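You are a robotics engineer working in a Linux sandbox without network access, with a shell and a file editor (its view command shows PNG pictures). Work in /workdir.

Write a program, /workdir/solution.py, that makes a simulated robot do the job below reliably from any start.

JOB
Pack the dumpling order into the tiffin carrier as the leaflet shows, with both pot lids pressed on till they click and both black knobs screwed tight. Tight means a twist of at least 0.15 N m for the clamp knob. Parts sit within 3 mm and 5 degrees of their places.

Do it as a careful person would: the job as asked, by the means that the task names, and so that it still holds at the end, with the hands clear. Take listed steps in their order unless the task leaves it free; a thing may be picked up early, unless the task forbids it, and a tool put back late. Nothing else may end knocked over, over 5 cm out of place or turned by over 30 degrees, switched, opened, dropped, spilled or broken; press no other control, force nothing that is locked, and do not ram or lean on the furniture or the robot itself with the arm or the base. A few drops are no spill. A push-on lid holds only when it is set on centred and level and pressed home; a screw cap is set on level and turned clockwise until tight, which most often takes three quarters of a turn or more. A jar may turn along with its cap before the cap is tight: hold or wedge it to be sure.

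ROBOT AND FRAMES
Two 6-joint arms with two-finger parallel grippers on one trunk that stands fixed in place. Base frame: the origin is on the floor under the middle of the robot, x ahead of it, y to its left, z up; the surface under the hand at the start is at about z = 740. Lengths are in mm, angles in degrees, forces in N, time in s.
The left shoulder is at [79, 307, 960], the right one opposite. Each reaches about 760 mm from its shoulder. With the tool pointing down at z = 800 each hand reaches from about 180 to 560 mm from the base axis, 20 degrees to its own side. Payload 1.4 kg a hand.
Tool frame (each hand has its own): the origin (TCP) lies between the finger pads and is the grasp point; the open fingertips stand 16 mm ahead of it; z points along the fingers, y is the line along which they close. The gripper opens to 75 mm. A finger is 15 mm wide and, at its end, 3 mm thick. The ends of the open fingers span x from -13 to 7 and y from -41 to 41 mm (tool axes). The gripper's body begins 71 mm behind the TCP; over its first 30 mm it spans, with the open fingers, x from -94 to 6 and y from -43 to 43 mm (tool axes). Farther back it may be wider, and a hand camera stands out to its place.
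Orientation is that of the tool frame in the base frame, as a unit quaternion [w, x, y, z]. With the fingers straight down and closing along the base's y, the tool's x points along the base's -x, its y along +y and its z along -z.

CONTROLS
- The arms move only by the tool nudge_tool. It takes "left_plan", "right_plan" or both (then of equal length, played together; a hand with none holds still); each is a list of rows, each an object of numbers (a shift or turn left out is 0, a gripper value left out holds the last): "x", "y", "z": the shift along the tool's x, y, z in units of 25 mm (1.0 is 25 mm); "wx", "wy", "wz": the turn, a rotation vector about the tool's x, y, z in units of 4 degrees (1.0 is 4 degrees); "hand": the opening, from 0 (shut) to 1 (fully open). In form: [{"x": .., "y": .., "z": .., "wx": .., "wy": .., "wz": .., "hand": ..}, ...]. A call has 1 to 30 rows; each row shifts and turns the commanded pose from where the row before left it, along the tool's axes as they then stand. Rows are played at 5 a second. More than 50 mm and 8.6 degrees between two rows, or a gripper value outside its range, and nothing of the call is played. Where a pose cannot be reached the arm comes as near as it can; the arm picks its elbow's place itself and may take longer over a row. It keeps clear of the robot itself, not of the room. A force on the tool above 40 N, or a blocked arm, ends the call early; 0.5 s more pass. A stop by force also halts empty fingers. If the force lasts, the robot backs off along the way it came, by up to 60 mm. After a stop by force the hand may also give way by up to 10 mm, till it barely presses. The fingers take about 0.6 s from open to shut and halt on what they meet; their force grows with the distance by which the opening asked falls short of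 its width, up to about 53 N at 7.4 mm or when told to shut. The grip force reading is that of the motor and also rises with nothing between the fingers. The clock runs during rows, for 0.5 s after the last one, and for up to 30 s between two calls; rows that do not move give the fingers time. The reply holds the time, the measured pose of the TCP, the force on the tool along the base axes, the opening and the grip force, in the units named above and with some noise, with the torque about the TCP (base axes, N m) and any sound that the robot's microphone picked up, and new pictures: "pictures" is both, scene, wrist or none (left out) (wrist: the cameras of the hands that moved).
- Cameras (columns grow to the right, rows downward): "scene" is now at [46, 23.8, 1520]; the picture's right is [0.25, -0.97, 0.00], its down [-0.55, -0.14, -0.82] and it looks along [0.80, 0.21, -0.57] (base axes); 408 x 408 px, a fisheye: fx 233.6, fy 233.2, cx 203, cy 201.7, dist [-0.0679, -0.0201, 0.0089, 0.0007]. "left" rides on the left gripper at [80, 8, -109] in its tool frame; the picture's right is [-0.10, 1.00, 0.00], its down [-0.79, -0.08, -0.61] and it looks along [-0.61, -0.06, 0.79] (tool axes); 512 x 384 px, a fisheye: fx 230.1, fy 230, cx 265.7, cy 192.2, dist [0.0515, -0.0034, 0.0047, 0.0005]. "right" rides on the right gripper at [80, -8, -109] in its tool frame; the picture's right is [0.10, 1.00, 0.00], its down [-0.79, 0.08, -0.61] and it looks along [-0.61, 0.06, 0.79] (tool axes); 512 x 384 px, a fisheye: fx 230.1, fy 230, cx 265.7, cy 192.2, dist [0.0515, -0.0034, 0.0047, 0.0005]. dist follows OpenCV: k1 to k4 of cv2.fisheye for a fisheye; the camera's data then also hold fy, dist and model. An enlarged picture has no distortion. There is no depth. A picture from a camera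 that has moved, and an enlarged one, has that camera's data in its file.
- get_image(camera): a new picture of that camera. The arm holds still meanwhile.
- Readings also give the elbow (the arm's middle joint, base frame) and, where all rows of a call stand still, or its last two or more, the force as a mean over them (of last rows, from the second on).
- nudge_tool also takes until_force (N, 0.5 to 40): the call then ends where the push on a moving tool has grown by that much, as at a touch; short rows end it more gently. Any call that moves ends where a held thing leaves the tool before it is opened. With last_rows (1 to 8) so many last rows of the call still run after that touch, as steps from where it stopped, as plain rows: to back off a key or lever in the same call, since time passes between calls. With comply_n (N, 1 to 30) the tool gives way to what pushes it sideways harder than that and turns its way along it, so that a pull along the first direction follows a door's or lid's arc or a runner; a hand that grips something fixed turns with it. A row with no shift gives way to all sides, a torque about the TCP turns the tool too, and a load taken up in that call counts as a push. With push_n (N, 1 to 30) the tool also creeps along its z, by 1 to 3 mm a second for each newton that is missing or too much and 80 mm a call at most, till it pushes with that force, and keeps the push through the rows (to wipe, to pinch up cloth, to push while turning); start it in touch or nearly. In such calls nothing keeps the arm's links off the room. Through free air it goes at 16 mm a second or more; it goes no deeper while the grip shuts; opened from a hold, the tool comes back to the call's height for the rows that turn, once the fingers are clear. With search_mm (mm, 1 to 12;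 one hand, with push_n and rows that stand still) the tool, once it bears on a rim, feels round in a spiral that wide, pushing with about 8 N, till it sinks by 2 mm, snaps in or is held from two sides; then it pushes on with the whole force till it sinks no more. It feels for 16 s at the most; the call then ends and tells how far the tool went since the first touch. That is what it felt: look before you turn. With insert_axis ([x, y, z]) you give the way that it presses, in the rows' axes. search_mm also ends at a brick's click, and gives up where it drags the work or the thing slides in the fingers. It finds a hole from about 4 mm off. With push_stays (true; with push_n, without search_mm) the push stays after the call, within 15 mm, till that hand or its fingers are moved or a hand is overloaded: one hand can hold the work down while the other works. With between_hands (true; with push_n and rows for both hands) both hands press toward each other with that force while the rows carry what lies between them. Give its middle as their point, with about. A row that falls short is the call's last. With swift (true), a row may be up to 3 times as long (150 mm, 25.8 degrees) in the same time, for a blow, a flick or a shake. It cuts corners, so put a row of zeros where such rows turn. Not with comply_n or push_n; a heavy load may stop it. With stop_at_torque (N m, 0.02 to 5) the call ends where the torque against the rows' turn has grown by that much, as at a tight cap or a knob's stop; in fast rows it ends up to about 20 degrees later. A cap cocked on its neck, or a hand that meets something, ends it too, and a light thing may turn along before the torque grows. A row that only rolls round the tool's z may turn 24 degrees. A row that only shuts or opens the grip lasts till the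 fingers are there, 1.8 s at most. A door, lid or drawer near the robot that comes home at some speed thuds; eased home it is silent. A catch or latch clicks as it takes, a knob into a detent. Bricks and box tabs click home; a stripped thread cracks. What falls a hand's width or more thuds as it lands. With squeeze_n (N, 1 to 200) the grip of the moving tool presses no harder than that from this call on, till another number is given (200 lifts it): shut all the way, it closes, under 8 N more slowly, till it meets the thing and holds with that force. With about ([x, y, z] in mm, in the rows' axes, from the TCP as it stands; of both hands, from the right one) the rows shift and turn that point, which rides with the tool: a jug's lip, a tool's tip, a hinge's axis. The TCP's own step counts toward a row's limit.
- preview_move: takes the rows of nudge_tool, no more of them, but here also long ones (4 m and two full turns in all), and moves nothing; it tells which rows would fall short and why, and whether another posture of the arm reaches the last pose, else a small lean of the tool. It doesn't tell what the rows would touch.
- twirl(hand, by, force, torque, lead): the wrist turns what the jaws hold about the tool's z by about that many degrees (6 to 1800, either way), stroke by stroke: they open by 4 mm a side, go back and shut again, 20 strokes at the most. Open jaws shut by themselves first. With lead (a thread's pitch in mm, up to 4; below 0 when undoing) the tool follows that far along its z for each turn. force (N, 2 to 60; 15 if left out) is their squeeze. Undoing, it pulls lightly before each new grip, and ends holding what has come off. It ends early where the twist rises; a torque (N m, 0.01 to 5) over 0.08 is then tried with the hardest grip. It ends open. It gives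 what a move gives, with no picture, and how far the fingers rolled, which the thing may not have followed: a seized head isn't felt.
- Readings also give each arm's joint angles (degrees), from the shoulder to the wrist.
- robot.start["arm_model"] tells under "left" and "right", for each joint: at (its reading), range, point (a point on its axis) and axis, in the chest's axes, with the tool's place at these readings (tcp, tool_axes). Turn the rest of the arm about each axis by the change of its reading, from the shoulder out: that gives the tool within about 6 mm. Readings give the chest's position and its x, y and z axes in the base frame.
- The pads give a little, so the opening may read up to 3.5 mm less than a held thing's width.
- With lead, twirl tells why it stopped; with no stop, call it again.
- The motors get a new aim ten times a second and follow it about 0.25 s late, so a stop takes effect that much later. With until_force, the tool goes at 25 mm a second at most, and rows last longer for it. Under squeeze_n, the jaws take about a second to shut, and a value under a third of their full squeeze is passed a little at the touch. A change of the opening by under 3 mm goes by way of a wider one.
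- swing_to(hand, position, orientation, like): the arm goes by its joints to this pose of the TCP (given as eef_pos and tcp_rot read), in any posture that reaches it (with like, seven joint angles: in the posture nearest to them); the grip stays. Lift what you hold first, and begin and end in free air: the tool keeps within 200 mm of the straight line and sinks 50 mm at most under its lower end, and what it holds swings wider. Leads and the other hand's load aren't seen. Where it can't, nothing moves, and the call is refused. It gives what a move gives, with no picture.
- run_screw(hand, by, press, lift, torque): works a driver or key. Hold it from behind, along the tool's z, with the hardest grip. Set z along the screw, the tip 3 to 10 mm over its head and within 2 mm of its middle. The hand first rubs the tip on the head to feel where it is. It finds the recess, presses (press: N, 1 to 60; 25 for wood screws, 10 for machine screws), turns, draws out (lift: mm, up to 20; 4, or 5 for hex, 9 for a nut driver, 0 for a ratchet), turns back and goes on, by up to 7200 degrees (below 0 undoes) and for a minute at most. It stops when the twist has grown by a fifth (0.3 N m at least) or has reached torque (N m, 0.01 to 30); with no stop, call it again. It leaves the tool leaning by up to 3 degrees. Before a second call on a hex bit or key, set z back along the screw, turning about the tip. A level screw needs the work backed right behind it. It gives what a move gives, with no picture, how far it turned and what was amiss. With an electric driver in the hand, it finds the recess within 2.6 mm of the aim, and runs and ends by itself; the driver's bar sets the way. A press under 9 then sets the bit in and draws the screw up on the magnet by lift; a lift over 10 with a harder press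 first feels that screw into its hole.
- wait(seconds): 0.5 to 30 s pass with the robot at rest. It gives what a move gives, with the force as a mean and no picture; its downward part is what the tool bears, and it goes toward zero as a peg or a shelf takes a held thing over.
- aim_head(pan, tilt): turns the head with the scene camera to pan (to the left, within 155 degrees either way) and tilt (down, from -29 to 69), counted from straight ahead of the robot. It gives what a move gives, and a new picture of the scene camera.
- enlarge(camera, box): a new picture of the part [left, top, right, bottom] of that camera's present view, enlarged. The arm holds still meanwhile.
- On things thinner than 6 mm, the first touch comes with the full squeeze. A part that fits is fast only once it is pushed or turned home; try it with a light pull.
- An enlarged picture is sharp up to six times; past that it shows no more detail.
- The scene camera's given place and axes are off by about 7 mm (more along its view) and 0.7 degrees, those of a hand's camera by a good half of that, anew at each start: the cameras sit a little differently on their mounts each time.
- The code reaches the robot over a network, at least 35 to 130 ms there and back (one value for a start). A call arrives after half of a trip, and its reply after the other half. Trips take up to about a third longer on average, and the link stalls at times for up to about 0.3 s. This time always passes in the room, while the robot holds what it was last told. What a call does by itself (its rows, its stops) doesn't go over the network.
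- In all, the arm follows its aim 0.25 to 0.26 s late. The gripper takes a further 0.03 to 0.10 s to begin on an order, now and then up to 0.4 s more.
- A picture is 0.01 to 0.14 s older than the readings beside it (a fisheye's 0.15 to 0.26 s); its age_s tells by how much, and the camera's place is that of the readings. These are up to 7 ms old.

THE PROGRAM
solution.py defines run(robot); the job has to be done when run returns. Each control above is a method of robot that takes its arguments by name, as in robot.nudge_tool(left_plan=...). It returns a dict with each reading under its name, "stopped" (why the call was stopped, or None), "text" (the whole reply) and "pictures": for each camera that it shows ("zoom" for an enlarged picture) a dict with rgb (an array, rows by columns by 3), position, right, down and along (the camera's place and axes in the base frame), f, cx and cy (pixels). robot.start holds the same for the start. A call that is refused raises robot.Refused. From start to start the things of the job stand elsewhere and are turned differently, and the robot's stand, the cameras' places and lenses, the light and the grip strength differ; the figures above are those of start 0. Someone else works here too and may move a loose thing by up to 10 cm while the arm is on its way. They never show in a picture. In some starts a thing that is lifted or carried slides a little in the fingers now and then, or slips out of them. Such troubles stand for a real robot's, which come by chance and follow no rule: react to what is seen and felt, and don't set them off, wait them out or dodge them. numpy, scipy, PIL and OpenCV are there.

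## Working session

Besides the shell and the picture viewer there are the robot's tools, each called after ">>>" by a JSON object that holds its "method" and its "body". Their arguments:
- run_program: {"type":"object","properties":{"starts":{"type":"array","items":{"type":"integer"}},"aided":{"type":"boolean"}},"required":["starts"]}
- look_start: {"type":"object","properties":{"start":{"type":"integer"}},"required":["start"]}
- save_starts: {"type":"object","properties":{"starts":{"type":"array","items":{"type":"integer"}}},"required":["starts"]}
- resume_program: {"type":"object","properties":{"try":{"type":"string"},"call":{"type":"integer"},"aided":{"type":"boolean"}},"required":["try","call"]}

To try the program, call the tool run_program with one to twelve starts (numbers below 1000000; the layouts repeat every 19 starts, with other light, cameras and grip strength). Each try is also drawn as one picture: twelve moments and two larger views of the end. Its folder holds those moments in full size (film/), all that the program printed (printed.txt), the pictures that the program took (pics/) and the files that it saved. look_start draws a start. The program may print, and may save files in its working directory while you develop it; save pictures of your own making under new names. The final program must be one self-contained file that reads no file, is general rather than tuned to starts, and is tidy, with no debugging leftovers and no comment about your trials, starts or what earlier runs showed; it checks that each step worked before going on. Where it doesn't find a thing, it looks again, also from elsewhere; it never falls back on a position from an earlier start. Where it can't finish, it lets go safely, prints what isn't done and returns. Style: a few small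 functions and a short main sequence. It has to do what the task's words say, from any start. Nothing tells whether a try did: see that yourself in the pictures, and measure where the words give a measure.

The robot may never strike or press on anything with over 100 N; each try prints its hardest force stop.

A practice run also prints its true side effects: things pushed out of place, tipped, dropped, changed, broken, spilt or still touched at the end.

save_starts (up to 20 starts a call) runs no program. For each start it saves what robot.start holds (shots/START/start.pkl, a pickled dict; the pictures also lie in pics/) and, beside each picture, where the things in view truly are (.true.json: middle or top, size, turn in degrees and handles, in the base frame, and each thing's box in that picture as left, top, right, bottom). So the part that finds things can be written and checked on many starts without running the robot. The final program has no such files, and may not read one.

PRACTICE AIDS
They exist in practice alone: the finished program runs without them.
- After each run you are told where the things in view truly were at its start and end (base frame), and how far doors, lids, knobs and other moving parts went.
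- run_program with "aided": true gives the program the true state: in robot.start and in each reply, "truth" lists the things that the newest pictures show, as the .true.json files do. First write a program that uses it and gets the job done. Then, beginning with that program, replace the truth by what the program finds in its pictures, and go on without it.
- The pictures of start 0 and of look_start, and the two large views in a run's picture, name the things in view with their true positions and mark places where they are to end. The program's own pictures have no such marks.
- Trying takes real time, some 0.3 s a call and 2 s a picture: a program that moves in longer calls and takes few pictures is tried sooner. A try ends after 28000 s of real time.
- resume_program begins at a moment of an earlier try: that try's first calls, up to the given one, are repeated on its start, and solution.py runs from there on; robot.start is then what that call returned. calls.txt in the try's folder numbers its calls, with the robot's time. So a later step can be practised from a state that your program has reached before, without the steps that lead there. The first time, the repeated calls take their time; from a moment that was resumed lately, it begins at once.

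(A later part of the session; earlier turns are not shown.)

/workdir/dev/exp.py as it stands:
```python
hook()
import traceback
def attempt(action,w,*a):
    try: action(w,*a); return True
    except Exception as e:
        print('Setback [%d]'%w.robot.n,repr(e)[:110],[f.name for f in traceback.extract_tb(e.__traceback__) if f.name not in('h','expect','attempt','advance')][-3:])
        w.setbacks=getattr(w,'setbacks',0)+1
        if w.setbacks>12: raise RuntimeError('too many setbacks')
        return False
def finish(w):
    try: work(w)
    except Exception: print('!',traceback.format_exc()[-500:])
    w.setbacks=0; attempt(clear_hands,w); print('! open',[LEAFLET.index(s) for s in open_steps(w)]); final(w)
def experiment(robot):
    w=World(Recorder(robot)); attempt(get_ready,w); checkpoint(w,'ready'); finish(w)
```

>>> {"method": "run_program", "body": {"starts": [118,121,122,123]}}

```text
start 118: the program ran to its end; ended at 1811 s after 1082 calls; force stops 0; side effects: none; picture: runs/032_start118/film.png
truly, at the start (base frame, mm): carrier frame middle [618.0, -18.0, 815.0], turned -86.0 degrees; parcel tin middle [695.0, 242.0, 758.0], turned -90.0 degrees; steamed leaf parcel middle [465.0, 292.0, 748.0], turned 120.0 degrees; steamed leaf parcel middle [549.0, 412.0, 748.0], turned -161.0 degrees; steamed leaf parcel middle [442.0, 207.0, 748.0], turned -21.0 degrees; parcel tin middle [547.0, -256.0, 758.0], turned -90.0 degrees; steamed leaf parcel middle [446.0, -85.0, 748.0], turned -88.0 degrees; steamed leaf parcel middle [469.0, 131.0, 748.0], turned 18.0 degrees; steamed leaf parcel middle [514.0, 71.0, 748.0], turned 11.0 degrees; sauce tin middle [576.0, 215.0, 758.0], turned -94.0 degrees; sauce pot middle [436.0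, -192.0, 751.0], turned 11.0 degrees; sauce pot middle [520.0, -84.0, 751.0], turned -173.0 degrees; chilli dish middle [469.0, -508.0, 750.0], turned 60.0 degrees; tin cover middle [728.0, -301.0, 747.0], turned -75.0 degrees; carrying handle middle [709.0, 11.0, 762.0], turned -95.0 degrees; sauce pot lid middle [546.0, -469.0, 745.0], turned 148.0 degrees
truly, at the end (base frame, mm): carrier frame middle [413.0, 2.0, 815.0], turned -91.0 degrees; parcel tin middle [412.0, 1.0, 765.0], turned -91.0 degrees; parcel tin middle [412.0, 2.0, 801.0], turned 89.0 degrees; sauce tin middle [412.0, 1.0, 837.0], turned -91.0 degrees; tin cover middle [412.0, 1.0, 862.0], turned 89.0 degrees; carrying handle middle [413.0, 1.0, 891.0], turned -91.0 degrees; clamp knob middle [411.0, -94.0, 881.0], turned -154.0 degrees; clamp knob middle [414.0, 98.0, 881.0], turned -75.0 degrees
Setback [63] Setback('the parcel has shifted in the fingers') ['put_aside', 'set_down', 'check_held']
Setback [410] Setback('the parcel is not where it was') ['pick_up', 'reach_for', 'see']
! open []
t=1811 calls 1082

start 121: the program ran to its end; ended at 1793 s after 1041 calls; force stops 0; side effects: none; picture: runs/032_start121/film.png
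truly, at the start (base frame, mm): carrier frame middle [574.0, 64.0, 815.0], turned -92.0 degrees; parcel tin middle [636.0, 317.0, 758.0], turned -91.0 degrees; steamed leaf parcel middle [439.0, 509.0, 748.0], turned 24.0 degrees; steamed leaf parcel middle [369.0, 487.0, 748.0], turned 84.0 degrees; steamed leaf parcel middle [405.0, 384.0, 748.0], turned 10.0 degrees; parcel tin middle [526.0, -165.0, 758.0], turned -89.0 degrees; steamed leaf parcel middle [411.0, 302.0, 748.0], turned 5.0 degrees; steamed leaf parcel middle [369.0, 50.0, 748.0], turned 98.0 degrees; steamed leaf parcel middle [455.0, 125.0, 748.0], turned 151.0 degrees; sauce tin middle [515.0, 325.0, 758.0], turned -90.0 degrees; sauce pot middle [379.0, -176.0, 751.0], turned -47.0 degrees; sauce pot middle [399.0, -32.0, 751.0], turned 27.0 degrees; chilli dish middle [485.0, -15.0, 750.0], turned -149.0 degrees; tin cover middle [638.0, -170.0, 747.0], turned -88.0 degrees; carrying handle middle [667.0, 79.0, 762.0], turned -90.0 degrees; sauce pot lid middle [387.0, -106.0, 745.0], turned 91.0 degrees
truly, at the end (base frame, mm): carrier frame middle [376.0, 2.0, 815.0], turned -97.0 degrees; parcel tin middle [377.0, 2.0, 765.0], turned -97.0 degrees; parcel tin middle [376.0, 2.0, 801.0], turned 84.0 degrees; sauce tin middle [377.0, 1.0, 837.0], turned 83.0 degrees; tin cover middle [377.0, 2.0, 862.0], turned 83.0 degrees; carrying handle middle [377.0, 1.0, 891.0], turned -97.0 degrees; clamp knob middle [387.0, 97.0, 881.0], turned 144.0 degrees; clamp knob middle [365.0, -94.0, 881.0], turned -38.0 degrees
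Not quite done: a parcel lies 3.1 mm off its place in the yellow tin
! open []
t=1793 calls 1041

start 122: the program ran to its end; ended at 1761 s after 1027 calls; force stops 0; side effects: none; picture: runs/032_start122/film.png
truly, at the start (base frame, mm): carrier frame middle [567.0, 146.0, 815.0], turned -122.0 degrees; parcel tin middle [633.0, 428.0, 758.0], turned -85.0 degrees; steamed leaf parcel middle [419.0, 553.0, 748.0], turned 32.0 degrees; steamed leaf parcel middle [392.0, 459.0, 748.0], turned -92.0 degrees; steamed leaf parcel middle [388.0, 371.0, 748.0], turned 141.0 degrees; parcel tin middle [514.0, -123.0, 758.0], turned -90.0 degrees; steamed leaf parcel middle [416.0, 303.0, 748.0], turned 3.0 degrees; steamed leaf parcel middle [392.0, 244.0, 748.0], turned -12.0 degrees; steamed leaf parcel middle [409.0, 156.0, 748.0], turned -18.0 degrees; sauce tin middle [509.0, 380.0, 758.0], turned -91.0 degrees; sauce pot middle [390.0, -180.0, 751.0], turned 123.0 degrees; sauce pot middle [424.0, 39.0, 751.0], turned 81.0 degrees; chilli dish middle [349.0, -111.0, 750.0], turned 84.0 degrees; tin cover middle [650.0, -161.0, 747.0], turned -98.0 degrees; carrying handle middle [693.0, 137.0, 762.0], turned 92.0 degrees; sauce pot lid middle [381.0, -40.0, 745.0], turned -64.0 degrees
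truly, at the end (base frame, mm): carrier frame middle [396.0, 33.0, 815.0], turned -93.0 degrees; parcel tin middle [396.0, 34.0, 765.0], turned 87.0 degrees; parcel tin middle [396.0, 33.0, 801.0], turned -93.0 degrees; sauce tin middle [396.0, 33.0, 837.0], turned 87.0 degrees; tin cover middle [396.0, 33.0, 862.0], turned -93.0 degrees; carrying handle middle [397.0, 33.0, 891.0], turned 86.0 degrees; clamp knob middle [402.0, 129.0, 881.0], turned 97.0 degrees; clamp knob middle [390.0, -62.0, 881.0], turned -100.0 degrees
! open []
t=1761 calls 1027

start 123: the program ran to its end; ended at 1965 s after 1143 calls; force stops 0; side effects: none; picture: runs/032_start123/film.png
truly, at the start (base frame, mm): carrier frame middle [615.0, 127.0, 815.0], turned -89.0 degrees; parcel tin middle [697.0, 426.0, 758.0], turned -91.0 degrees; steamed leaf parcel middle [444.0, 536.0, 748.0], turned 66.0 degrees; steamed leaf parcel middle [467.0, 450.0, 748.0], turned -138.0 degrees; steamed leaf parcel middle [585.0, 273.0, 748.0], turned -9.0 degrees; parcel tin middle [551.0, -214.0, 758.0], turned 104.0 degrees; steamed leaf parcel middle [460.0, 353.0, 748.0], turned 22.0 degrees; steamed leaf parcel middle [473.0, 265.0, 748.0], turned -11.0 degrees; steamed leaf parcel middle [443.0, 161.0, 748.0], turned -30.0 degrees; sauce tin middle [578.0, 426.0, 758.0], turned -90.0 degrees; sauce pot middle [528.0, -52.0, 751.0], turned 41.0 degrees; sauce pot middle [440.0, -18.0, 751.0], turned 19.0 degrees; chilli dish middle [442.0, -84.0, 750.0], turned -177.0 degrees; tin cover middle [688.0, -120.0, 747.0], turned -88.0 degrees; carrying handle middle [698.0, 180.0, 762.0], turned -86.0 degrees; sauce pot lid middle [420.0, 78.0, 745.0], turned -4.0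 degrees
truly, at the end (base frame, mm): carrier frame middle [413.0, 1.0, 815.0], turned -94.0 degrees; parcel tin middle [413.0, 2.0, 765.0], turned 86.0 degrees; parcel tin middle [413.0, 0.0, 801.0], turned 86.0 degrees; sauce tin middle [412.0, 1.0, 837.0], turned -94.0 degrees; tin cover middle [412.0, 2.0, 862.0], turned -94.0 degrees; carrying handle middle [413.0, 0.0, 891.0], turned -94.0 degrees; clamp knob middle [406.0, -95.0, 881.0], turned 96.0 degrees; clamp knob middle [419.0, 97.0, 881.0], turned -111.0 degrees
Setback [673] Setback('the fingers missed the cover') ['put_aside', 'pick_up', 'take_hold']
! open []
t=1965 calls 1143
```

```bash
cd /workdir/runs; for s in 118 121 122 123; do echo == $s; grep "^   off" 032_start$s/log.txt | awk '{printf "%s ", $2}'; echo; grep -c "snap" 032_start$s/log.txt; grep "stroke" 032_start$s/log.txt | grep -v "calls [456] " | cut -c1-150; grep "home.*False\|IN HAND\|follow_up\|-- near\|-- rake" 032_start$s/log.txt | cut -c1-110; done
```

```text
== 118
0.8 0.4 1.1 3.2 3.6 1.6 1.2 0.5 0.3 0.8 1.5 
2
   stroke r 39 [-0.9 -0.1 -1.0] turns 6.33 False calls 10 M [0.17, 0.19, 0.2, 0.22, 0.27, 0.27] t=1598
   stroke r 39 [-0.1 -0.5 1.6] turns 6.39 True calls 8 M [0.0, 0.16, 0.26, 0.29, 0.27, 0.31] t=1613
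   stroke l 39 [-0.3 0.5 -1.3] turns 5.49 False calls 12 M [0.12, 0.11, 0.12, 0.12, 0.08, 0.12] t=1690
   stroke l 39 [-0.4 -0.1 1.3] turns 5.91 False calls 41 M [0.22, 0.21, 0.24, 0.19, 0.19, 0.21] t=1746
   stroke l 39 [-0.3 0.1 0.6] turns 6.08 True calls 18 M [0.23, 0.2, 0.18, 0.22, 0.25, 0.31] t=1772
   IN HAND blue tin [-0.1 0.9 2.3 -0.1 0.2 0.1]
   IN HAND yellow tin [1.2 -0.4 3.7 0.1 -0.9 0.3]
   IN HAND yellow tin [-0.1 0.1 0.3 -0.1 -0.1 0.0]
   follow_up parcel [437.4 -336.2 740.0] -> [516.1 -293.7 740.0]
-- near cover
-- rake cover [727.0 -304.8 740.0 105.0] right tilt 52 [-128.0 -22.6 -0.0]
== 121
1.6 1.2 0.6 0.7 1.1 2.2 2.4 3.8 3.1 1.4 1.6 1.2 
2
   stroke r 39 [-0.7 -0.2 0.8] turns 6.33 False calls 8 M [-0.02, -0.11, 0.28, 0.18, 0.2, 0.27] t=1618
   stroke l 39 [0.3 0.3 -0.0] turns 5.91 False calls 23 M [0.19, 0.15, 0.19, 0.18, 0.15, 0.19] t=1732
   stroke l 39 [-0.9 0.5 0.3] turns 6.06 True calls 16 M [0.17, 0.21, 0.16, 0.17, 0.18, 0.51] t=1754
   IN HAND blue tin [0.4 -0.2 1.1 0.0 0.5 0.2]
   IN HAND blue tin [-0.8 0.0 2.8 -0.1 -0.6 0.3]
   IN HAND blue tin [-0.2 0.2 0.8 -0.2 -0.1 0.2]
   follow_up yellow tin [517.0 -169.9 740.0] -> [513.1 -144.7 740.0]
   IN HAND yellow tin [-1.6 -0.2 3.2 -0.2 0.1 -0.4]
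   IN HAND yellow tin [-0.1 0.3 0.5 -0.2 0.6 -0.3]
   IN HAND cover [-8.3 -0.5 8.1 -0.3 1.2 -0.8]
== 122
0.9 1.2 1.2 1.8 1.1 1.0 1.2 1.7 0.6 
2
   stroke r 39 [0.3 -0.3 -0.9] turns 6.33 False calls 8 M [0.05, -0.1, 0.2, 0.23, 0.22, 0.26] t=1576
   stroke l 39 [0.1 0.1 -0.7] turns 5.91 False calls 13 M [0.14, 0.14, 0.16, 0.14, 0.17, 0.15] t=1691
   stroke l 39 [-0.5 0.2 0.1] turns 6.07 True calls 17 M [0.12, 0.12, 0.18, 0.16, 0.16, 0.38] t=1715
   follow_up yellow tin [508.8 -129.3 740.0] -> [508.8 -129.3 740.0]
   follow_up frame [392.8 27.2 740.0] -> [393.6 27.7 740.0]
   IN HAND yellow tin [6.6 -0.0 -1.5 0.2 -1.0 0.3]
   IN HAND yellow tin [-6.4 -0.2 1.2 -0.1 1.6 -0.8]
   IN HAND cover [-6.7 0.6 5.9 0.3 0.5 1.0]
== 123
1.6 0.4 1.4 1.5 4.0 2.4 2.4 2.3 2.9 2.1 1.0 1.3 1.3 1.4 
2
   stroke r 39 [-0.9 -0.2 -0.9] turns 6.33 False calls 8 M [0.01, -0.11, 0.2, 0.26, 0.25, 0.25] t=1741
   stroke r 39 [0.2 -0.5 0.3] turns 6.39 True calls 8 M [0.05, 0.18, 0.23, 0.29, 0.21, 0.37] t=1756
   stroke l 39 [-0.8 0.2 -1.0] turns 5.49 False calls 10 M [0.08, 0.1, 0.11, 0.14, 0.17, 0.12] t=1838
   stroke l 39 [-0.3 0.3 -0.1] turns 5.91 False calls 41 M [0.19, 0.2, 0.18, 0.24, 0.16, 0.19] t=1895
   stroke l 39 [0.5 0.3 -0.1] turns 6.09 True calls 19 M [0.21, 0.27, 0.26, 0.22, 0.24, 0.53] t=1924
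   IN HAND red tin [-0.3 0.3 2.2 -0.1 0.2 0.2]
   IN HAND red tin [-0.2 0.2 2.3 -0.2 0.2 0.2]
-- near cover
-- near cover
-- rake cover [688.7 -113.6 740.0 54.6] right tilt 40 [-112.6 -65.0 -0.0]
```

View /workdir/runs/032_start121/film.png

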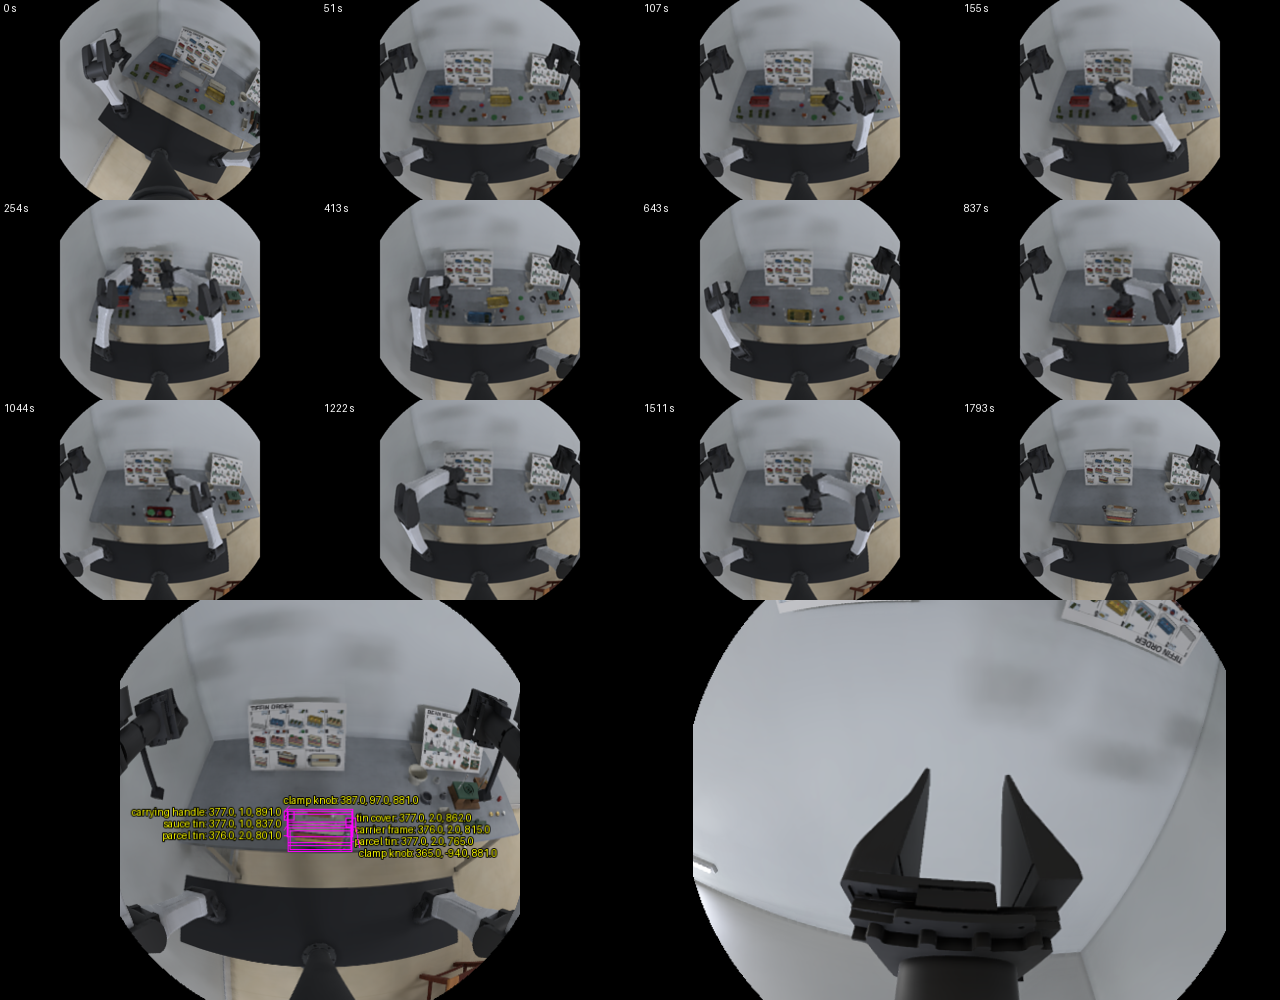

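```bash
cd /workdir; ls; ls src dev | head -120; wc -l src/*; cp -r src src_bak7; cp solution.py dev/stub.py; cat solution.py
```

```text
dev
pics
runs
shots
solution.py
src
src_bak1
src_bak2
src_bak3
src_bak4
src_bak5
src_bak6
start0
dev:
__pycache__
armerrs.pkl
b1.py
ba.py
ba2.py
base.py
build.py
built.py
c1.py
c2.npy
c2.py
cm.py
cmp.py
d1.py
d2.py
dims.json
ed.py
errs.pkl
exp.py
exp_full.py
fing.py
g1.py
h1.py
js.py
k1.py
k10.py
k2.py
k3.py
k4.py
k5.py
k6.py
k7.py
k8.py
k9.py
kin0.py
lg.py
load.py
m2.py
maps.py
mock.py
p1.out
p1.py
p2.py
p3.py
q1.py
q2.py
q3.py
r1.py
rec.py
rect.py
s1.npy
s1.out
s1.py
s2.out
s2.py
s3.pkl
s3.py
s4.py
s5.py
s6.py
s7.py
s8.py
s9.py
t1.py
t10.py
t2.py
t3.py
t4.py
t5.py
t6.py
t7.py
t8.py
t9.py
u1.py
u2.py
u3.py
u4.py
u5.py
u6.py
u7.py
u8.py
u9.py
v1.py
v2.py
view.py
worlds.pkl
xp.py

src:
a_geometry.py
b_shapes.py
c_vision.py
d_survey.py
e_arm.py
f_world.py
g_plan.py
h_moves.py
i_main.py
   77 src/a_geometry.py
  249 src/b_shapes.py
  159 src/c_vision.py
  152 src/d_survey.py
  240 src/e_arm.py
  171 src/f_world.py
  326 src/g_plan.py
  421 src/h_moves.py
  161 src/i_main.py
 1956 total
import os; os.environ['OMP_NUM_THREADS']='1'; os.environ['OPENBLAS_NUM_THREADS']='1'
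import sys; sys.path.insert(0,'/workdir/dev')
import load,traceback
exec(compile(open('/workdir/dev/exp.py').read(),'/workdir/dev/exp.py','exec'),load.__dict__)
def run(robot):
    try: load.experiment(robot)
    except Exception:
        t=traceback.format_exc(); load.print(t) if hasattr(load,'print') else 0; print('CRASH',t[-300:])
```

```bash
cd /workdir; cat src/h_moves.py
```

```text
# ---------------------------------------------------------------- picking up and setting down

# For each kind: the squeeze, and the width of what lies between the fingers.
GRIPS = {"parcel": (3, 23.5), "pot": (25, 38), "dish": (25, 35), "lid": (30, 45), "knob": (40, 25.7),
         "cover": (50, 23), "handle": (50, 14.4)}
TIN_GRIP = (200, 2.8)
SNUG, TIGHT = 0.2, 0.3      # a knob's twist (N m); tight leaves room for the error of the reading
THREAD_TURNS = 6            # about so many turns, of 1 mm each, bring a knob down
ROOM = Thing("room", np.eye(4))


def park(world, arm):
    if abs(arm.target - PARKED).max() > 5:
        arm.follow(route(world, arm, PARKED, arm.width))


def travel(world, arm, goal, opening=None):
    arm.follow(route(world, arm, arm.aim(goal), opening or arm.width), opening)


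def use(world, arm):
    """Gets the other arm out of this one's way."""
    for other in world.arms:
        if other is not arm:
            park(world, other)
    if world.busy is not arm:
        arm.reset()
    world.busy = arm


def back_off(world, arm, thing):
    arm.go(backed(arm.hand.T, way_out(world, arm, arm.hand.T, arm.width, thing) or 56), 9)


def see(world, arm, thing, shift):
    """Looks at a thing that may be off by about shift: along the rod that it is on, or else lying flat."""
    freedom = level(shift, shift * 30 / thing.shape.size * bool(thing.shape.period))
    if thing.parent and thing.parent.kind == "frame":
        freedom = np.array([0, 0, shift, 0, 0, 0])
    share, seen = world.look(arm, {thing: freedom}, reach=max(6, 1.6 * shift))[thing]
    expect(share > (.25 if thing.parent else .4) and seen > 8, "the %s is not where it was" % thing.kind)


def reach_for(world, arm, thing, tool, opening, doubt=4.0):
    """Brings the open fingers round the thing, to the pose tool in its frame; the thing may be off by doubt."""
    back = way_out(world, arm, thing.T @ tool, opening, thing)
    expect(back, "no room for the hand at the %s" % thing.kind)
    travel(world, arm, backed(thing.T @ tool, back), opening)
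    see(world, arm, thing, doubt)
    arm.arrive(backed(thing.T @ tool, 26), 1.5)
    see(world, arm, thing, .4 * doubt)
    arm.go(thing.T @ tool, 7)
    if 1.4 < arm.miss(thing.T @ tool) < 7:
        arm.trim(.6)
        arm.arrive(thing.T @ tool, 1.4, tries=3)
    expect(arm.miss(thing.T @ tool) < 4, "the hand can't get to the %s" % thing.kind)


def is_gripped(arm, thing):
    return arm.width > max(GRIPS.get(thing.kind, TIN_GRIP)[1] - 5, 1.2)


def take_hold(arm, thing, pick, hold):
    """Shuts the fingers on the thing, which from then on rides with them (see Grasp)."""
    tool, (force, width) = thing.T @ pick, GRIPS.get(thing.kind, TIN_GRIP)
    arm.grip(0, force)
    expect(is_gripped(arm, thing) and arm.width < width + 4, "the fingers missed the %s" % thing.kind)
    plumb = pose(R=rot(0, np.degrees(np.arctan2(-hold[2, 0], -hold[2, 2])), 0))
    arm.pads.local = pose(apply(inv(arm.hand.T), tool[:3, 3]) * (1, 0, 1)) @ plumb
    arm.held, arm.origin = thing, (tool, thing.at[2])
    thing.parent, thing.local = arm.pads, inv(hold @ plumb)
    if thing.kind == "parcel":
        thing.shape = parcel_shape(arm.width + .5)


def pick_up(world, arm, thing, grasp):
    use(world, arm)
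    reach_for(world, arm, thing, grasp.pick, grasp.opening)
    tool = thing.T @ grasp.pick
    up = way_out(world, arm, tool, grasp.opening, thing, load_of(thing, grasp.hold)) or 40
    take_hold(arm, thing, grasp.pick, grasp.hold)
    arm.go(shifted(tool, up * UP), 10)
    arm.trim()
    check_held(world, arm, 3, .8)


def check_held(world, arm, across=.25, down=1.5, close=()):
    """Measures how the thing lies in the fingers; it may have moved so far across and down."""
    thing = arm.held
    expect(is_gripped(arm, thing), "the %s has slipped out" % thing.kind)
    shares = world.look(arm, {arm.pads: slide(thing, across, down)}, close, 3 + 1.7 * max(across, down))
    share, seen = shares[thing]
    expect(share > .35 or seen < 8, "the %s has shifted in the fingers" % thing.kind)
    return shares


def holding_at(arm, T):
    """The tool's pose at which what it holds is at T."""
    return T @ inv(arm.held.T) @ arm.hand.T


def clearance_over(world, arm, T, least=-2.0):
    """How far above T the held thing is in the open; None if the hand can't lift it there."""
    tool = holding_at(arm, T)
    return way_out(world, arm, tool, release_width(arm.held), arm.held, load_of(arm.held, inv(T) @ tool), least)


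def easiest_seat(world, arm, holder, options):
    """Of poses in the holder's frame, each with a cost, the easiest for the thing as it lies in the hand."""
    poses, costs = map(np.array, zip(*options))
    costs = costs + strain(arm, holding_at(arm, holder.T @ poses))
    for least, k in itertools.product((NEAR, 0, -2), costs.argsort()[:min(80, np.isfinite(costs).sum())]):
        if clearance_over(world, arm, holder.T @ poses[k], least):
            return poses[k]
    raise Setback("no room to set the %s down" % arm.held.kind)


def bring(world, arm, goal):
    """Carries the held thing to the open air over its goal."""
    travel(world, arm, holding_at(arm, shifted(goal, (clearance_over(world, arm, goal) or 60) * UP)))


def align(world, arm, holder, seat, height, tolerance, close=False):
    """Holds the thing over its seat (a pose in the holder's frame), by eye."""
    thing = arm.held
    ends = [(x, 0, 0) for x in (-1, 1)] * np.array(thing.shape.corners[:, 0].max() * .9 * bool(thing.shape.period))
    for k in range(5):
        spots = [(apply(thing.T, end + (0, 0, 12)), 70) for end in np.unique(ends, axis=0)] if close and k else ()
        shares = check_held(world, arm, close=spots)
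        carrier = {part: shares[part] for part in world.stack()}
        expect(agreement(carrier) > .25 or not k and sum(seen for _, seen in carrier.values()) < 60,
               "the carrier is not where it was")
        tool, spots = holding_at(arm, shifted(holder.T @ seat, height * UP)), apply(inv(arm.hand.T) @ thing.T, ends)
        if k and arm.miss(tool, spots) < tolerance + .2 * (k - 1):
            return
        arm.arrive(tool, .9 * tolerance, spots)


def let_go(world, arm, holder, seat):
    """Opens the fingers and draws them back; should they meet something as they open, it tries a little higher."""
    thing = arm.held
    for _ in range(3):
        if arm.grip(release_width(thing)) > release_width(thing) - 2:
            break
        arm.grip(0, GRIPS.get(thing.kind, TIN_GRIP)[0])
        arm.go(shifted(arm.true(arm.target), 2.5 * UP))
    arm.held, arm.bias, thing.shape = None, arm.bias * .3, SHAPES[thing.kind]
    thing.parent, thing.local = None if holder is ROOM else holder, flat(*seat[:3, 3], yaw_of(seat))
    back_off(world, arm, thing)


def set_down(world, arm, spot):
    """Sets the held thing on the table."""
    thing = arm.held
    bring(world, arm, spot)
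    check_held(world, arm)
    arm.arrive(holding_at(arm, shifted(spot, 10 * UP)), 2)
    arm.go(holding_at(arm, spot), 4)
    let_go(world, arm, ROOM, spot)
    thing.local[2, 3] = TABLE
    see(world, arm, thing, 2.5)


def look_down(world, arm, thing, place):
    """Measures from straight above how far a thing lies off its place in its tin; 5 degrees count as 3 mm."""
    poses = np.array([pose(thing.at, attitude(yaw, pitch)) @ pose((-55, 0, -back))
                      for yaw in range(0, 360, 15) for pitch in (0, -10, -20) for back in (70, 90)])
    q = arm.joints(poses)
    costs = np.maximum(10 - arm.room(poses), 0) + norm(q - arm.q, axis=1) / 20
    clear = (k for k in costs.argsort() if arm.room(poses[k]) > 0 and clearance(world, arm, q[[k]], arm.width, None) > WIDE)
    travel(world, arm, next((poses[k] for k in clear), arm.hand.T))
    freedom = level(2.5, 3 * bool(thing.shape.period))
    share, seen = world.look(arm, {thing: freedom}, [(thing.at + 15 * UP, 120)])[thing]
    expect(share > .25 and seen > 8, "the %s is not in its place" % thing.kind)
    error = gap(place, thing.local)
    return max(norm(error[:2]), .6 * abs(error[5]))


def draw_over(world, arm, thing, hold, place):
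    """Grips a thing that lies off its place in a tin and draws it over, without lifting it."""
    width = release_width(thing)
    hold = shifted(hold, max(5.5 - apply(hold, box((-7, 7), (-width / 2, width / 2), [16]))[:, 2].min(), 0) * UP)
    with contextlib.suppress(Setback):
        reach_for(world, arm, thing, hold, width + 3, doubt=0)
        goal = thing.parent.T @ place @ hold @ pose(apply(inv(thing.T @ hold), arm.hand.at) * (1, 0, 1))
        arm.grip(0, GRIPS[thing.kind][0])
        for _ in range(4):
            if arm.miss(goal, ((-25, 0, 0), (25, 0, 0))) > .8:
                arm.go(shifted(arm.true(arm.target), *np.split(.8 * gap(arm.hand.T, goal), 2)))
        thing.local = place
    arm.grip(width)
    back_off(world, arm, thing)


def set_in(world, arm, tin, seat):
    """Sets the held thing into its bay or ring, and draws it over while it is seen off its place."""
    thing, place = arm.held, flat(*seat[:3, 3], yaw_of(seat))
    bring(world, arm, tin.T @ seat)
    align(world, arm, tin, seat, 10, 1.1)
    arm.go(holding_at(arm, shifted(tin.T @ seat, -UP)), 4)
    tool = inv(tin.T) @ arm.hand.T
    let_go(world, arm, tin, place)
    off = look_down(world, arm, thing, place)
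    hold = inv(thing.local) @ tool
    for _ in range(3):
        if 2 < off < 7:
            draw_over(world, arm, thing, hold, place)
            off = look_down(world, arm, thing, place)
    expect(off < 7, "the %s is off its place" % thing.kind)
    if off > 3:
        print("Not quite done: a %s lies %.1f mm off its place in the %s" % (thing.kind, off, tin.kind))


def cap(world, arm, tin, seat):
    """Sets the held lid on its pot; unless it clicks at once, the shut fingers press it home."""
    lid, arm.clicked = arm.held, False
    pot = min(world.of_kind("pot"), key=lambda pot: norm(pot.at - apply(tin.T, seat[:3, 3])))
    bring(world, arm, tin.T @ seat)
    world.look(arm, {pot: level(.4, 0)})
    seat = flat(*pot.local[:2, 3], seat[2, 3], yaw_of(seat))
    align(world, arm, tin, seat, 12, 1, close=True)
    arm.go(holding_at(arm, shifted(tin.T @ seat, -3 * UP)), 3)
    let_go(world, arm, tin, seat)
    if not arm.clicked:
        arm, grasp = stand_over(world, lid)
        arm.clicked, top = False, backed(pose((0, 0, 10), grasp.hold[:3, :3]), 16)
        reach_for(world, arm, lid, backed(top, 5), 0)
        for depth in (9, 16, 24):
            if not arm.clicked:
                arm.go(backed(lid.T @ top, -depth), 4)
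        arm.go(backed(lid.T @ top, 60), 9)
    expect(arm.clicked, "the lid doesn't click")


def stand_over(world, thing):
    """The arm and the upright grasp with which to work on a thing where it is."""
    way = find_way(world, thing, [(thing.T, 0)], upright=True)
    expect(way, "no hand gets at the %s" % thing.kind)
    use(world, way.arm)
    return way.arm, way.grasp


def is_home(world, arm, thing):
    """Whether a thing on the rods has gone all the way down."""
    seat, spots = thing.local, thing.shape.corners * (1, 1, 0)
    close = [(apply(thing.T, (0, 0, 10)), max(2.4 * thing.shape.size, 80))]
    freedom = np.array([.7, .7, 3, 2, 2, .5] if thing.shape.big else [.3, .3, 3, 0, 0, 0])
    share, _ = world.look(arm, {thing: freedom}, close)[thing]
    proud, thing.local = (apply(thing.local, spots)[:, 2] - seat[2, 3]).max(), seat
    return share > .4 and proud < 5


def feel_down(arm, tool):
    """Goes down to the pose; where something holds the hand up, it feels round in small circles, twisting a little."""
    arm.go(tool, 2.5)
    high = arm.hand.at[2] - tool[2, 3]
    if high > 5:
        arm.follow([arm.aim(shifted(tool, rot(0, 0, angle) @ (3, 0, high - 4), 1.5 * np.sin(np.radians(1.5 * angle)) * UP))
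                    for angle in range(0, 721, 30)])
        arm.go(tool, 2.5)


def thread(world, arm, frame, seat):
    """Lowers the held thing's eyes over the rods, down to its seat. After a miss it aims a little nearer or farther."""
    thing = arm.held
    eyes = np.array([(x, 0, EYE_TOP - 3 if "tin" in thing.kind else 0) for x in ((-ROD, ROD) if thing.shape.big else [0])])
    above, depth = ROD_TOP - eyes[0, 2] - seat[2, 3], 10 if thing.shape.big else 15
    bring(world, arm, frame.T @ seat)
    for shift in (0, 1.3, -2.6, 1.3, 2.6, -5.2, 2.6):
        arm.pads.local = arm.pads.local @ pose((shift, 0, 0))
        align(world, arm, frame, seat, above + 4.5, 1.2 if thing.shape.big else .9, close=True)
        feel_down(arm, holding_at(arm, shifted(frame.T @ seat, (above - depth) * UP)))
        check_held(world, arm, down=3, close=[(p, 70) for p in apply(thing.T, eyes)])
        at = apply(inv(frame.T) @ thing.T, eyes)
        if at[:, 2].max() < ROD_TOP - depth + 5.5 and norm(abs(at[:, :2]) - (ROD, 0), axis=1).max() < 4:
            break
        arm.go(shifted(arm.hand.T, 14 * UP), 5)
    else:
        raise Setback("the %s won't go onto the rods" % thing.kind)
    for height in [*np.arange(above - 50, 10, -45), 6] if above > 25 else ():
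        arm.go(holding_at(arm, shifted(frame.T @ seat, height * UP)), 5)
        check_held(world, arm)
    arm.go(holding_at(arm, shifted(frame.T @ seat, -2.5 * UP)), 4)
    let_go(world, arm, frame, seat)
    if not is_home(world, arm, thing):
        thing.attach(None)
        raise Setback("the %s hasn't gone down the rods" % thing.kind)


def turn_knob(world, arm, knob, poses):
    """Gives the knob one stroke, step by step from where it resists, and goes back. Returns whether it is tight."""
    arm.grip(0)
    expect(is_gripped(arm, knob), "the fingers missed the knob")
    resists = knob in world.snug or play({arm: [arm.aim(T) for T in poses[2::2]]}, stop_at_torque=SNUG)
    done = likeness(poses, arm.hand.T).argmax()
    while resists and arm.twist < TIGHT and done + 1 < len(poses):
        done += 1
        arm.follow([arm.aim(poses[done])])
    tight = arm.twist >= TIGHT and arm.miss(poses[done]) < 5
    world.turns[knob] += done * STEP / 360
    if resists and world.turns[knob] > THREAD_TURNS - 1.5:
        world.snug.add(knob)
    arm.grip(KNOB_OPENING)
    arm.follow([arm.aim(T) for T in poses[:done + 1:2][::-1]])
    return tight


def screw(world, knob, turns):
    """Turns a knob down its rod till it is tight or has had so many turns in all. Returns whether it is tight."""
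    arm, stroke = find_stroke(world, knob)
    use(world, arm)
    reach_for(world, arm, knob, stroke[0], KNOB_OPENING, doubt=1.5)
    while not (tight := turn_knob(world, arm, knob, knob.T @ stroke)) and world.turns[knob] < turns:
        see(world, arm, knob, .4)
        knob.local[2, 3] = KNOB_SEAT + max(THREAD_TURNS - 1 - world.turns[knob], 0)
        if arm.miss(knob.T @ stroke[0]) > 1.3:
            arm.arrive(knob.T @ stroke[0], 1.3, tries=3)
    back_off(world, arm, knob)
    arm.reset()
    expect(world.turns[knob] > THREAD_TURNS - 2.5, "the knob binds before it is down")
    return tight


# ---------------------------------------------------------------- making room, and bringing things within reach

def put_aside(world, thing, spots):
    """Carries the thing to one of the spots (the first ones rather), if a hand can."""
    goals = [(T, k / 4) for k, spot in enumerate(spots) for T in alike(thing, spot)]
    way = goals and find_way(world, thing, goals)
    if way:
        pick_up(world, way.arm, thing, way.grasp)
        set_down(world, way.arm, easiest_seat(world, way.arm, ROOM, goals))
    return bool(way)


def clear_away(world, thing, reserved):
    return put_aside(world, thing, itertools.islice(free_spots(world, thing, reserved), 24))


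def clear_front(world, thing):
    """Takes away something that lies in front of the thing, best to where the grown carrier won't shut it in."""
    frame, grown = world.stack()[0], copy.copy(world)
    grown.things = world.things + [Thing("red tin", frame.T @ flat(0, 0, PLATE + k * TIN_HEIGHT)) for k in range(3)]

    def stays_in_reach(other, spot):
        with other.supposed(spot):
            return find_way(grown, other, [(spot, 0)], tries=20)

    front = thing.at + np.outer(np.arange(0, 130, 20), (-1, 0, 0)) + 10 * UP
    gaps = {other: other.distance(front).min() for other in world.things if not other.parent and other not in (thing, frame)}
    for careful, other in itertools.product((True, False), sorted((t for t in gaps if gaps[t] < 60), key=gaps.get)):
        spots = itertools.islice(free_spots(world, other, [Thing(other.kind, other.T)]), 40)
        if put_aside(world, other, (spot for spot in spots if not careful or stays_in_reach(other, spot))):
            return
    raise Setback("the %s is out of reach" % thing.kind)


def rake(world, thing, arm, tool, stroke):
    """Draws the thing toward the robot with the shut fingers, and finds it anew."""
    use(world, arm)
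    hook = inv(thing.T) @ tool
    travel(world, arm, shifted(tool, 32 * UP), 0)
    see(world, arm, thing, 4)
    arm.arrive(shifted(thing.T @ hook, 18 * UP), 1.5)
    see(world, arm, thing, 1.5)
    arm.go(thing.T @ hook, 5)
    arm.go(shifted(thing.T @ hook, stroke), 7)
    thing.T = shifted(thing.T, stroke)
    arm.go(shifted(arm.hand.T, 40 * UP), 7)
    park(world, arm)
    world.forget(thing)
    world.survey()


def bring_near(world, thing, goals):
    """For a thing that no hand carries to a goal in one go: sets it down half way, rakes it, or clears its front."""
    def leads_on(spot):
        with thing.supposed(spot):
            way = find_way(world, thing, goals, tries=40)
        return way and way.cost < 5

    if put_aside(world, thing, filter(leads_on, itertools.islice(free_spots(world, thing), 30))):
        return
    if way := "tin" not in thing.kind and find_rake(world, thing):
        return rake(world, thing, *way)
    clear_front(world, thing)


def draw_frame(world, frame, path):
    """Draws the frame along the path with a hand on each rod."""
    holds = {arm: rod_grasp(world, arm, frame, path) for arm in world.arms}
    for arm, hold in holds.items():
        reach_for(world, arm, frame, hold, 30)
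    for arm in holds:
        arm.grip(0)
        expect(3 < arm.width < 8, "the fingers missed a rod")
    play({arm: [arm.aim(shifted(T @ hold, 6 * UP)) for T in path[:1] + path] for arm, hold in holds.items()})
    for arm in holds:
        arm.trim()
    play({arm: [arm.aim(shifted(path[-1] @ hold, z * UP)) for z in (6, 6, 3, 0, -3)] for arm, hold in holds.items()})
    shift = np.mean([arm.hand.at - (path[-1] @ hold)[:3, 3] for arm, hold in holds.items()], 0)
    frame.T = shifted(path[-1], shift * (1, 1, 0))
    for arm in holds:
        arm.grip(30)
        arm.bias = arm.bias * 0
    for arm in holds:
        back_off(world, arm, frame)
        see(world, arm, frame, 6)


def fetch_frame(world):
    frame = world.of_kind("frame")[0]
    path, blockers = plan_station(world, frame)
    reserved = [Thing("frame", T) for T in [*path[::2], *shifted(path[-1], box((-20, 20), (-20, 20), [0]))]]
    while blockers:
        moved = next((thing for thing in blockers if clear_away(world, thing, reserved)), None)
        expect(moved, "the frame's way can't be cleared")
        blockers.remove(moved)
    draw_frame(world, frame, path)
```

```bash
cd /workdir; cat src/i_main.py
```

```text
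# ---------------------------------------------------------------- the job

# A step brings a thing of a kind to x and z in the frame of its holder; one with no way to place it turns a knob.
Step = collections.namedtuple("Step", "place kind holder x z")
LEAFLET = [Step(thread, "blue tin", "frame", 0, PLATE),
           *(Step(set_in, "parcel", "blue tin", x, TIN_FLOOR) for x in BAYS),
           Step(thread, "yellow tin", "frame", 0, PLATE + TIN_HEIGHT),
           *(Step(set_in, "parcel", "yellow tin", x, TIN_FLOOR) for x in BAYS),
           Step(thread, "red tin", "frame", 0, PLATE + 2 * TIN_HEIGHT),
           Step(set_in, "dish", "red tin", 0, TIN_FLOOR),
           *(Step(set_in, "pot", "red tin", x, TIN_FLOOR) for x in RINGS),
           *(Step(cap, "lid", "red tin", x, LID_SEAT) for x in RINGS),
           Step(thread, "cover", "frame", 0, PLATE + 3 * TIN_HEIGHT),
           Step(thread, "handle", "frame", 0, KNOB_SEAT - STRAP),
           *(Step(thread, "knob", "frame", x, THREAD_TOP) for x in (-ROD, ROD)),
           # One knob is run part way down first, or the other would lever the handle's far end up.
           # The knob that was tightened first is tried again at the end.
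           *(Step(None, "knob", "frame", x, KNOB_SEAT + up) for x, up in ((ROD, 2), (-ROD, 0), (ROD, 0), (-ROD, -1)))]


def open_steps(world):
    return [step for step in LEAFLET if world.packed.get(step) not in world.things]


def pack(world, step):
    """Brings the easiest thing of the step's kind to its place; if none can be brought, one is got nearer."""
    holder, loose = world.of_kind(step.holder)[0], world.loose(step.kind)
    options = seats(loose[0], step.x, step.z)
    goals = [(holder.T @ T, cost) for T, cost in options]
    for thing in loose:
        if thing.at[2] > TABLE + PLATE and not thing.shape.big:     # it may lie aslant: the table levels it
            return expect(clear_away(world, thing, ()), "no hand gets at the stray %s" % thing.kind)
    ways = {thing: way for thing in loose if (way := find_way(world, thing, goals))}
    if not ways:
        return bring_near(world, min(loose, key=lambda thing: thing.at[0]), goals)
    thing = min(ways, key=lambda thing: ways[thing].cost)
    arm = ways[thing].arm
    pick_up(world, arm, thing, ways[thing].grasp)
    step.place(world, arm, holder, easiest_seat(world, arm, holder, options))
    world.packed[step] = thing


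def tighten(world, step):
    knob = min(world.of_kind("knob"), key=lambda knob: abs(knob.local[0, 3] - step.x))
    if step.z > KNOB_SEAT:
        screw(world, knob, THREAD_TURNS + KNOB_SEAT - step.z)
    else:
        expect(screw(world, knob, world.turns[knob] + THREAD_TURNS + 2), "the knob doesn't come tight")
    world.packed[step] = knob


def outlook(arm, x, y, z, pitch=0, roll=0):
    """A pose from which the hand's camera overlooks the table; y and roll count toward the arm's own side."""
    side = SIDES[arm.side]
    return pose((x, y * side, z), attitude(-8 * side, pitch) @ rot(0, 0, roll * side))


def get_ready(world):
    """Finds the parts, and learns where the hands and their cameras truly are."""
    play({arm: sweep(arm.q, PARKED, 5) for arm in world.arms})
    world.survey()
    for arm in world.arms:
        world.find_fingertips(arm)
        arm.follow(sweep(arm.q, arm.aim(outlook(arm, 430, 220, 940)), 5))
        world.find_bearings(arm)
        for T in (outlook(arm, 560, 250, 920, pitch=30), outlook(arm, 480, 260, 900, roll=75)):
            travel(world, arm, T)
            world.look(arm, reach=10)
        park(world, arm)


def lay_down(world, arm):
    """Lifts the held thing clear and puts it on a free spot that the hand reaches, or back where it was taken."""
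    thing, (tool, floor) = arm.held, arm.origin
    arm.go(shifted(arm.hand.T, (clearance_over(world, arm, thing.T) or 20) * UP), 6)
    world.look(arm, {arm.pads: slide(thing, 6, 6)}, reach=14)
    back = tool @ inv(arm.hand.T) @ thing.T
    goals = [(shifted(back, (floor - apply(back, thing.shape.corners)[:, 2].min()) * UP), 2 + tilt_of(back) + floor - TABLE)]
    for k, spot in enumerate(itertools.islice(free_spots(world, thing), 200)):
        goals += [(T, k / 20) for T in alike(thing, spot)[::1 if thing.shape.period else 3]]
    set_down(world, arm, easiest_seat(world, arm, ROOM, goals))


def withdraw(world, arm):
    """Ends whatever the hand was doing: it lays down what it still holds, opens and parks."""
    if thing := arm.held:
        arm.grip(0, GRIPS.get(thing.kind, TIN_GRIP)[0])
        if is_gripped(arm, thing):
            lay_down(world, arm)
        else:
            arm.held = None
            world.forget(thing)
    if abs(arm.target - PARKED).max() > 5:
        arm.grip(min(arm.width + 8, 75))
        if clearance(world, arm, arm.q[None], arm.width, None)[0] < WIDE:
            arm.go(backed(arm.hand.T, 40), 8)
        park(world, arm)
    arm.reset()


def find_missing(world):
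    """Looks for what the scene camera didn't find with the hands' cameras."""
    for arm, (x, y) in itertools.product(world.arms, ((480, 120), (480, 380), (380, 200))):
        if world.missing():
            use(world, arm)
            travel(world, arm, outlook(arm, x, y, 960, pitch=15), 75)
            world.look(arm)
            world.seek(TopView([arm.snap()], world.bounds))
    expect(not world.missing(), "not found: %s" % ", ".join(world.missing()))


def clear_hands(world):
    for arm in world.arms:
        withdraw(world, arm)


def take_stock(world):
    clear_hands(world)
    world.survey()
    find_missing(world)


def frame_is_near(world):
    frame = world.of_kind("frame")[0]
    return (frame.at[0] < max(world.bounds[0] + 42, 430) + 20 and abs(frame.at[1]) < 50
            and abs(wrap(yaw_of(frame.T) - 90, 180)) < 15)


def advance(world, step):
    if not world.packed and not frame_is_near(world):
        fetch_frame(world)
    else:
        (pack if step.place else tighten)(world, step)


def attempt(action, world, *details):
    """Whether the action went through without a setback."""
    try:
        action(world, *details)
        return True
    except Exception as trouble:        # whatever went wrong, the next thing is to look again
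        print("Setback:", trouble)
        return False


def work(world):
    """Does the open steps in order, and takes stock after each setback. Returns when done or getting nowhere."""
    tries, sure = collections.Counter(), True
    while (steps := open_steps(world)) and tries[steps[0]] < 10:
        tries[steps[0]] += 1
        sure = (sure and not world.missing() or attempt(take_stock, world)) and attempt(advance, world, steps[0])


def run(robot):
    world = World(robot)
    if any(attempt(get_ready, world) for _ in range(3)):
        work(world)
    if not any(attempt(clear_hands, world) for _ in range(3)):
        print("Not done: clearing the hands")
    for step in open_steps(world):
        print("Not done: %s the %s (%s)" % ("placing" if step.place else "screwing down", step.kind, step.holder))
```

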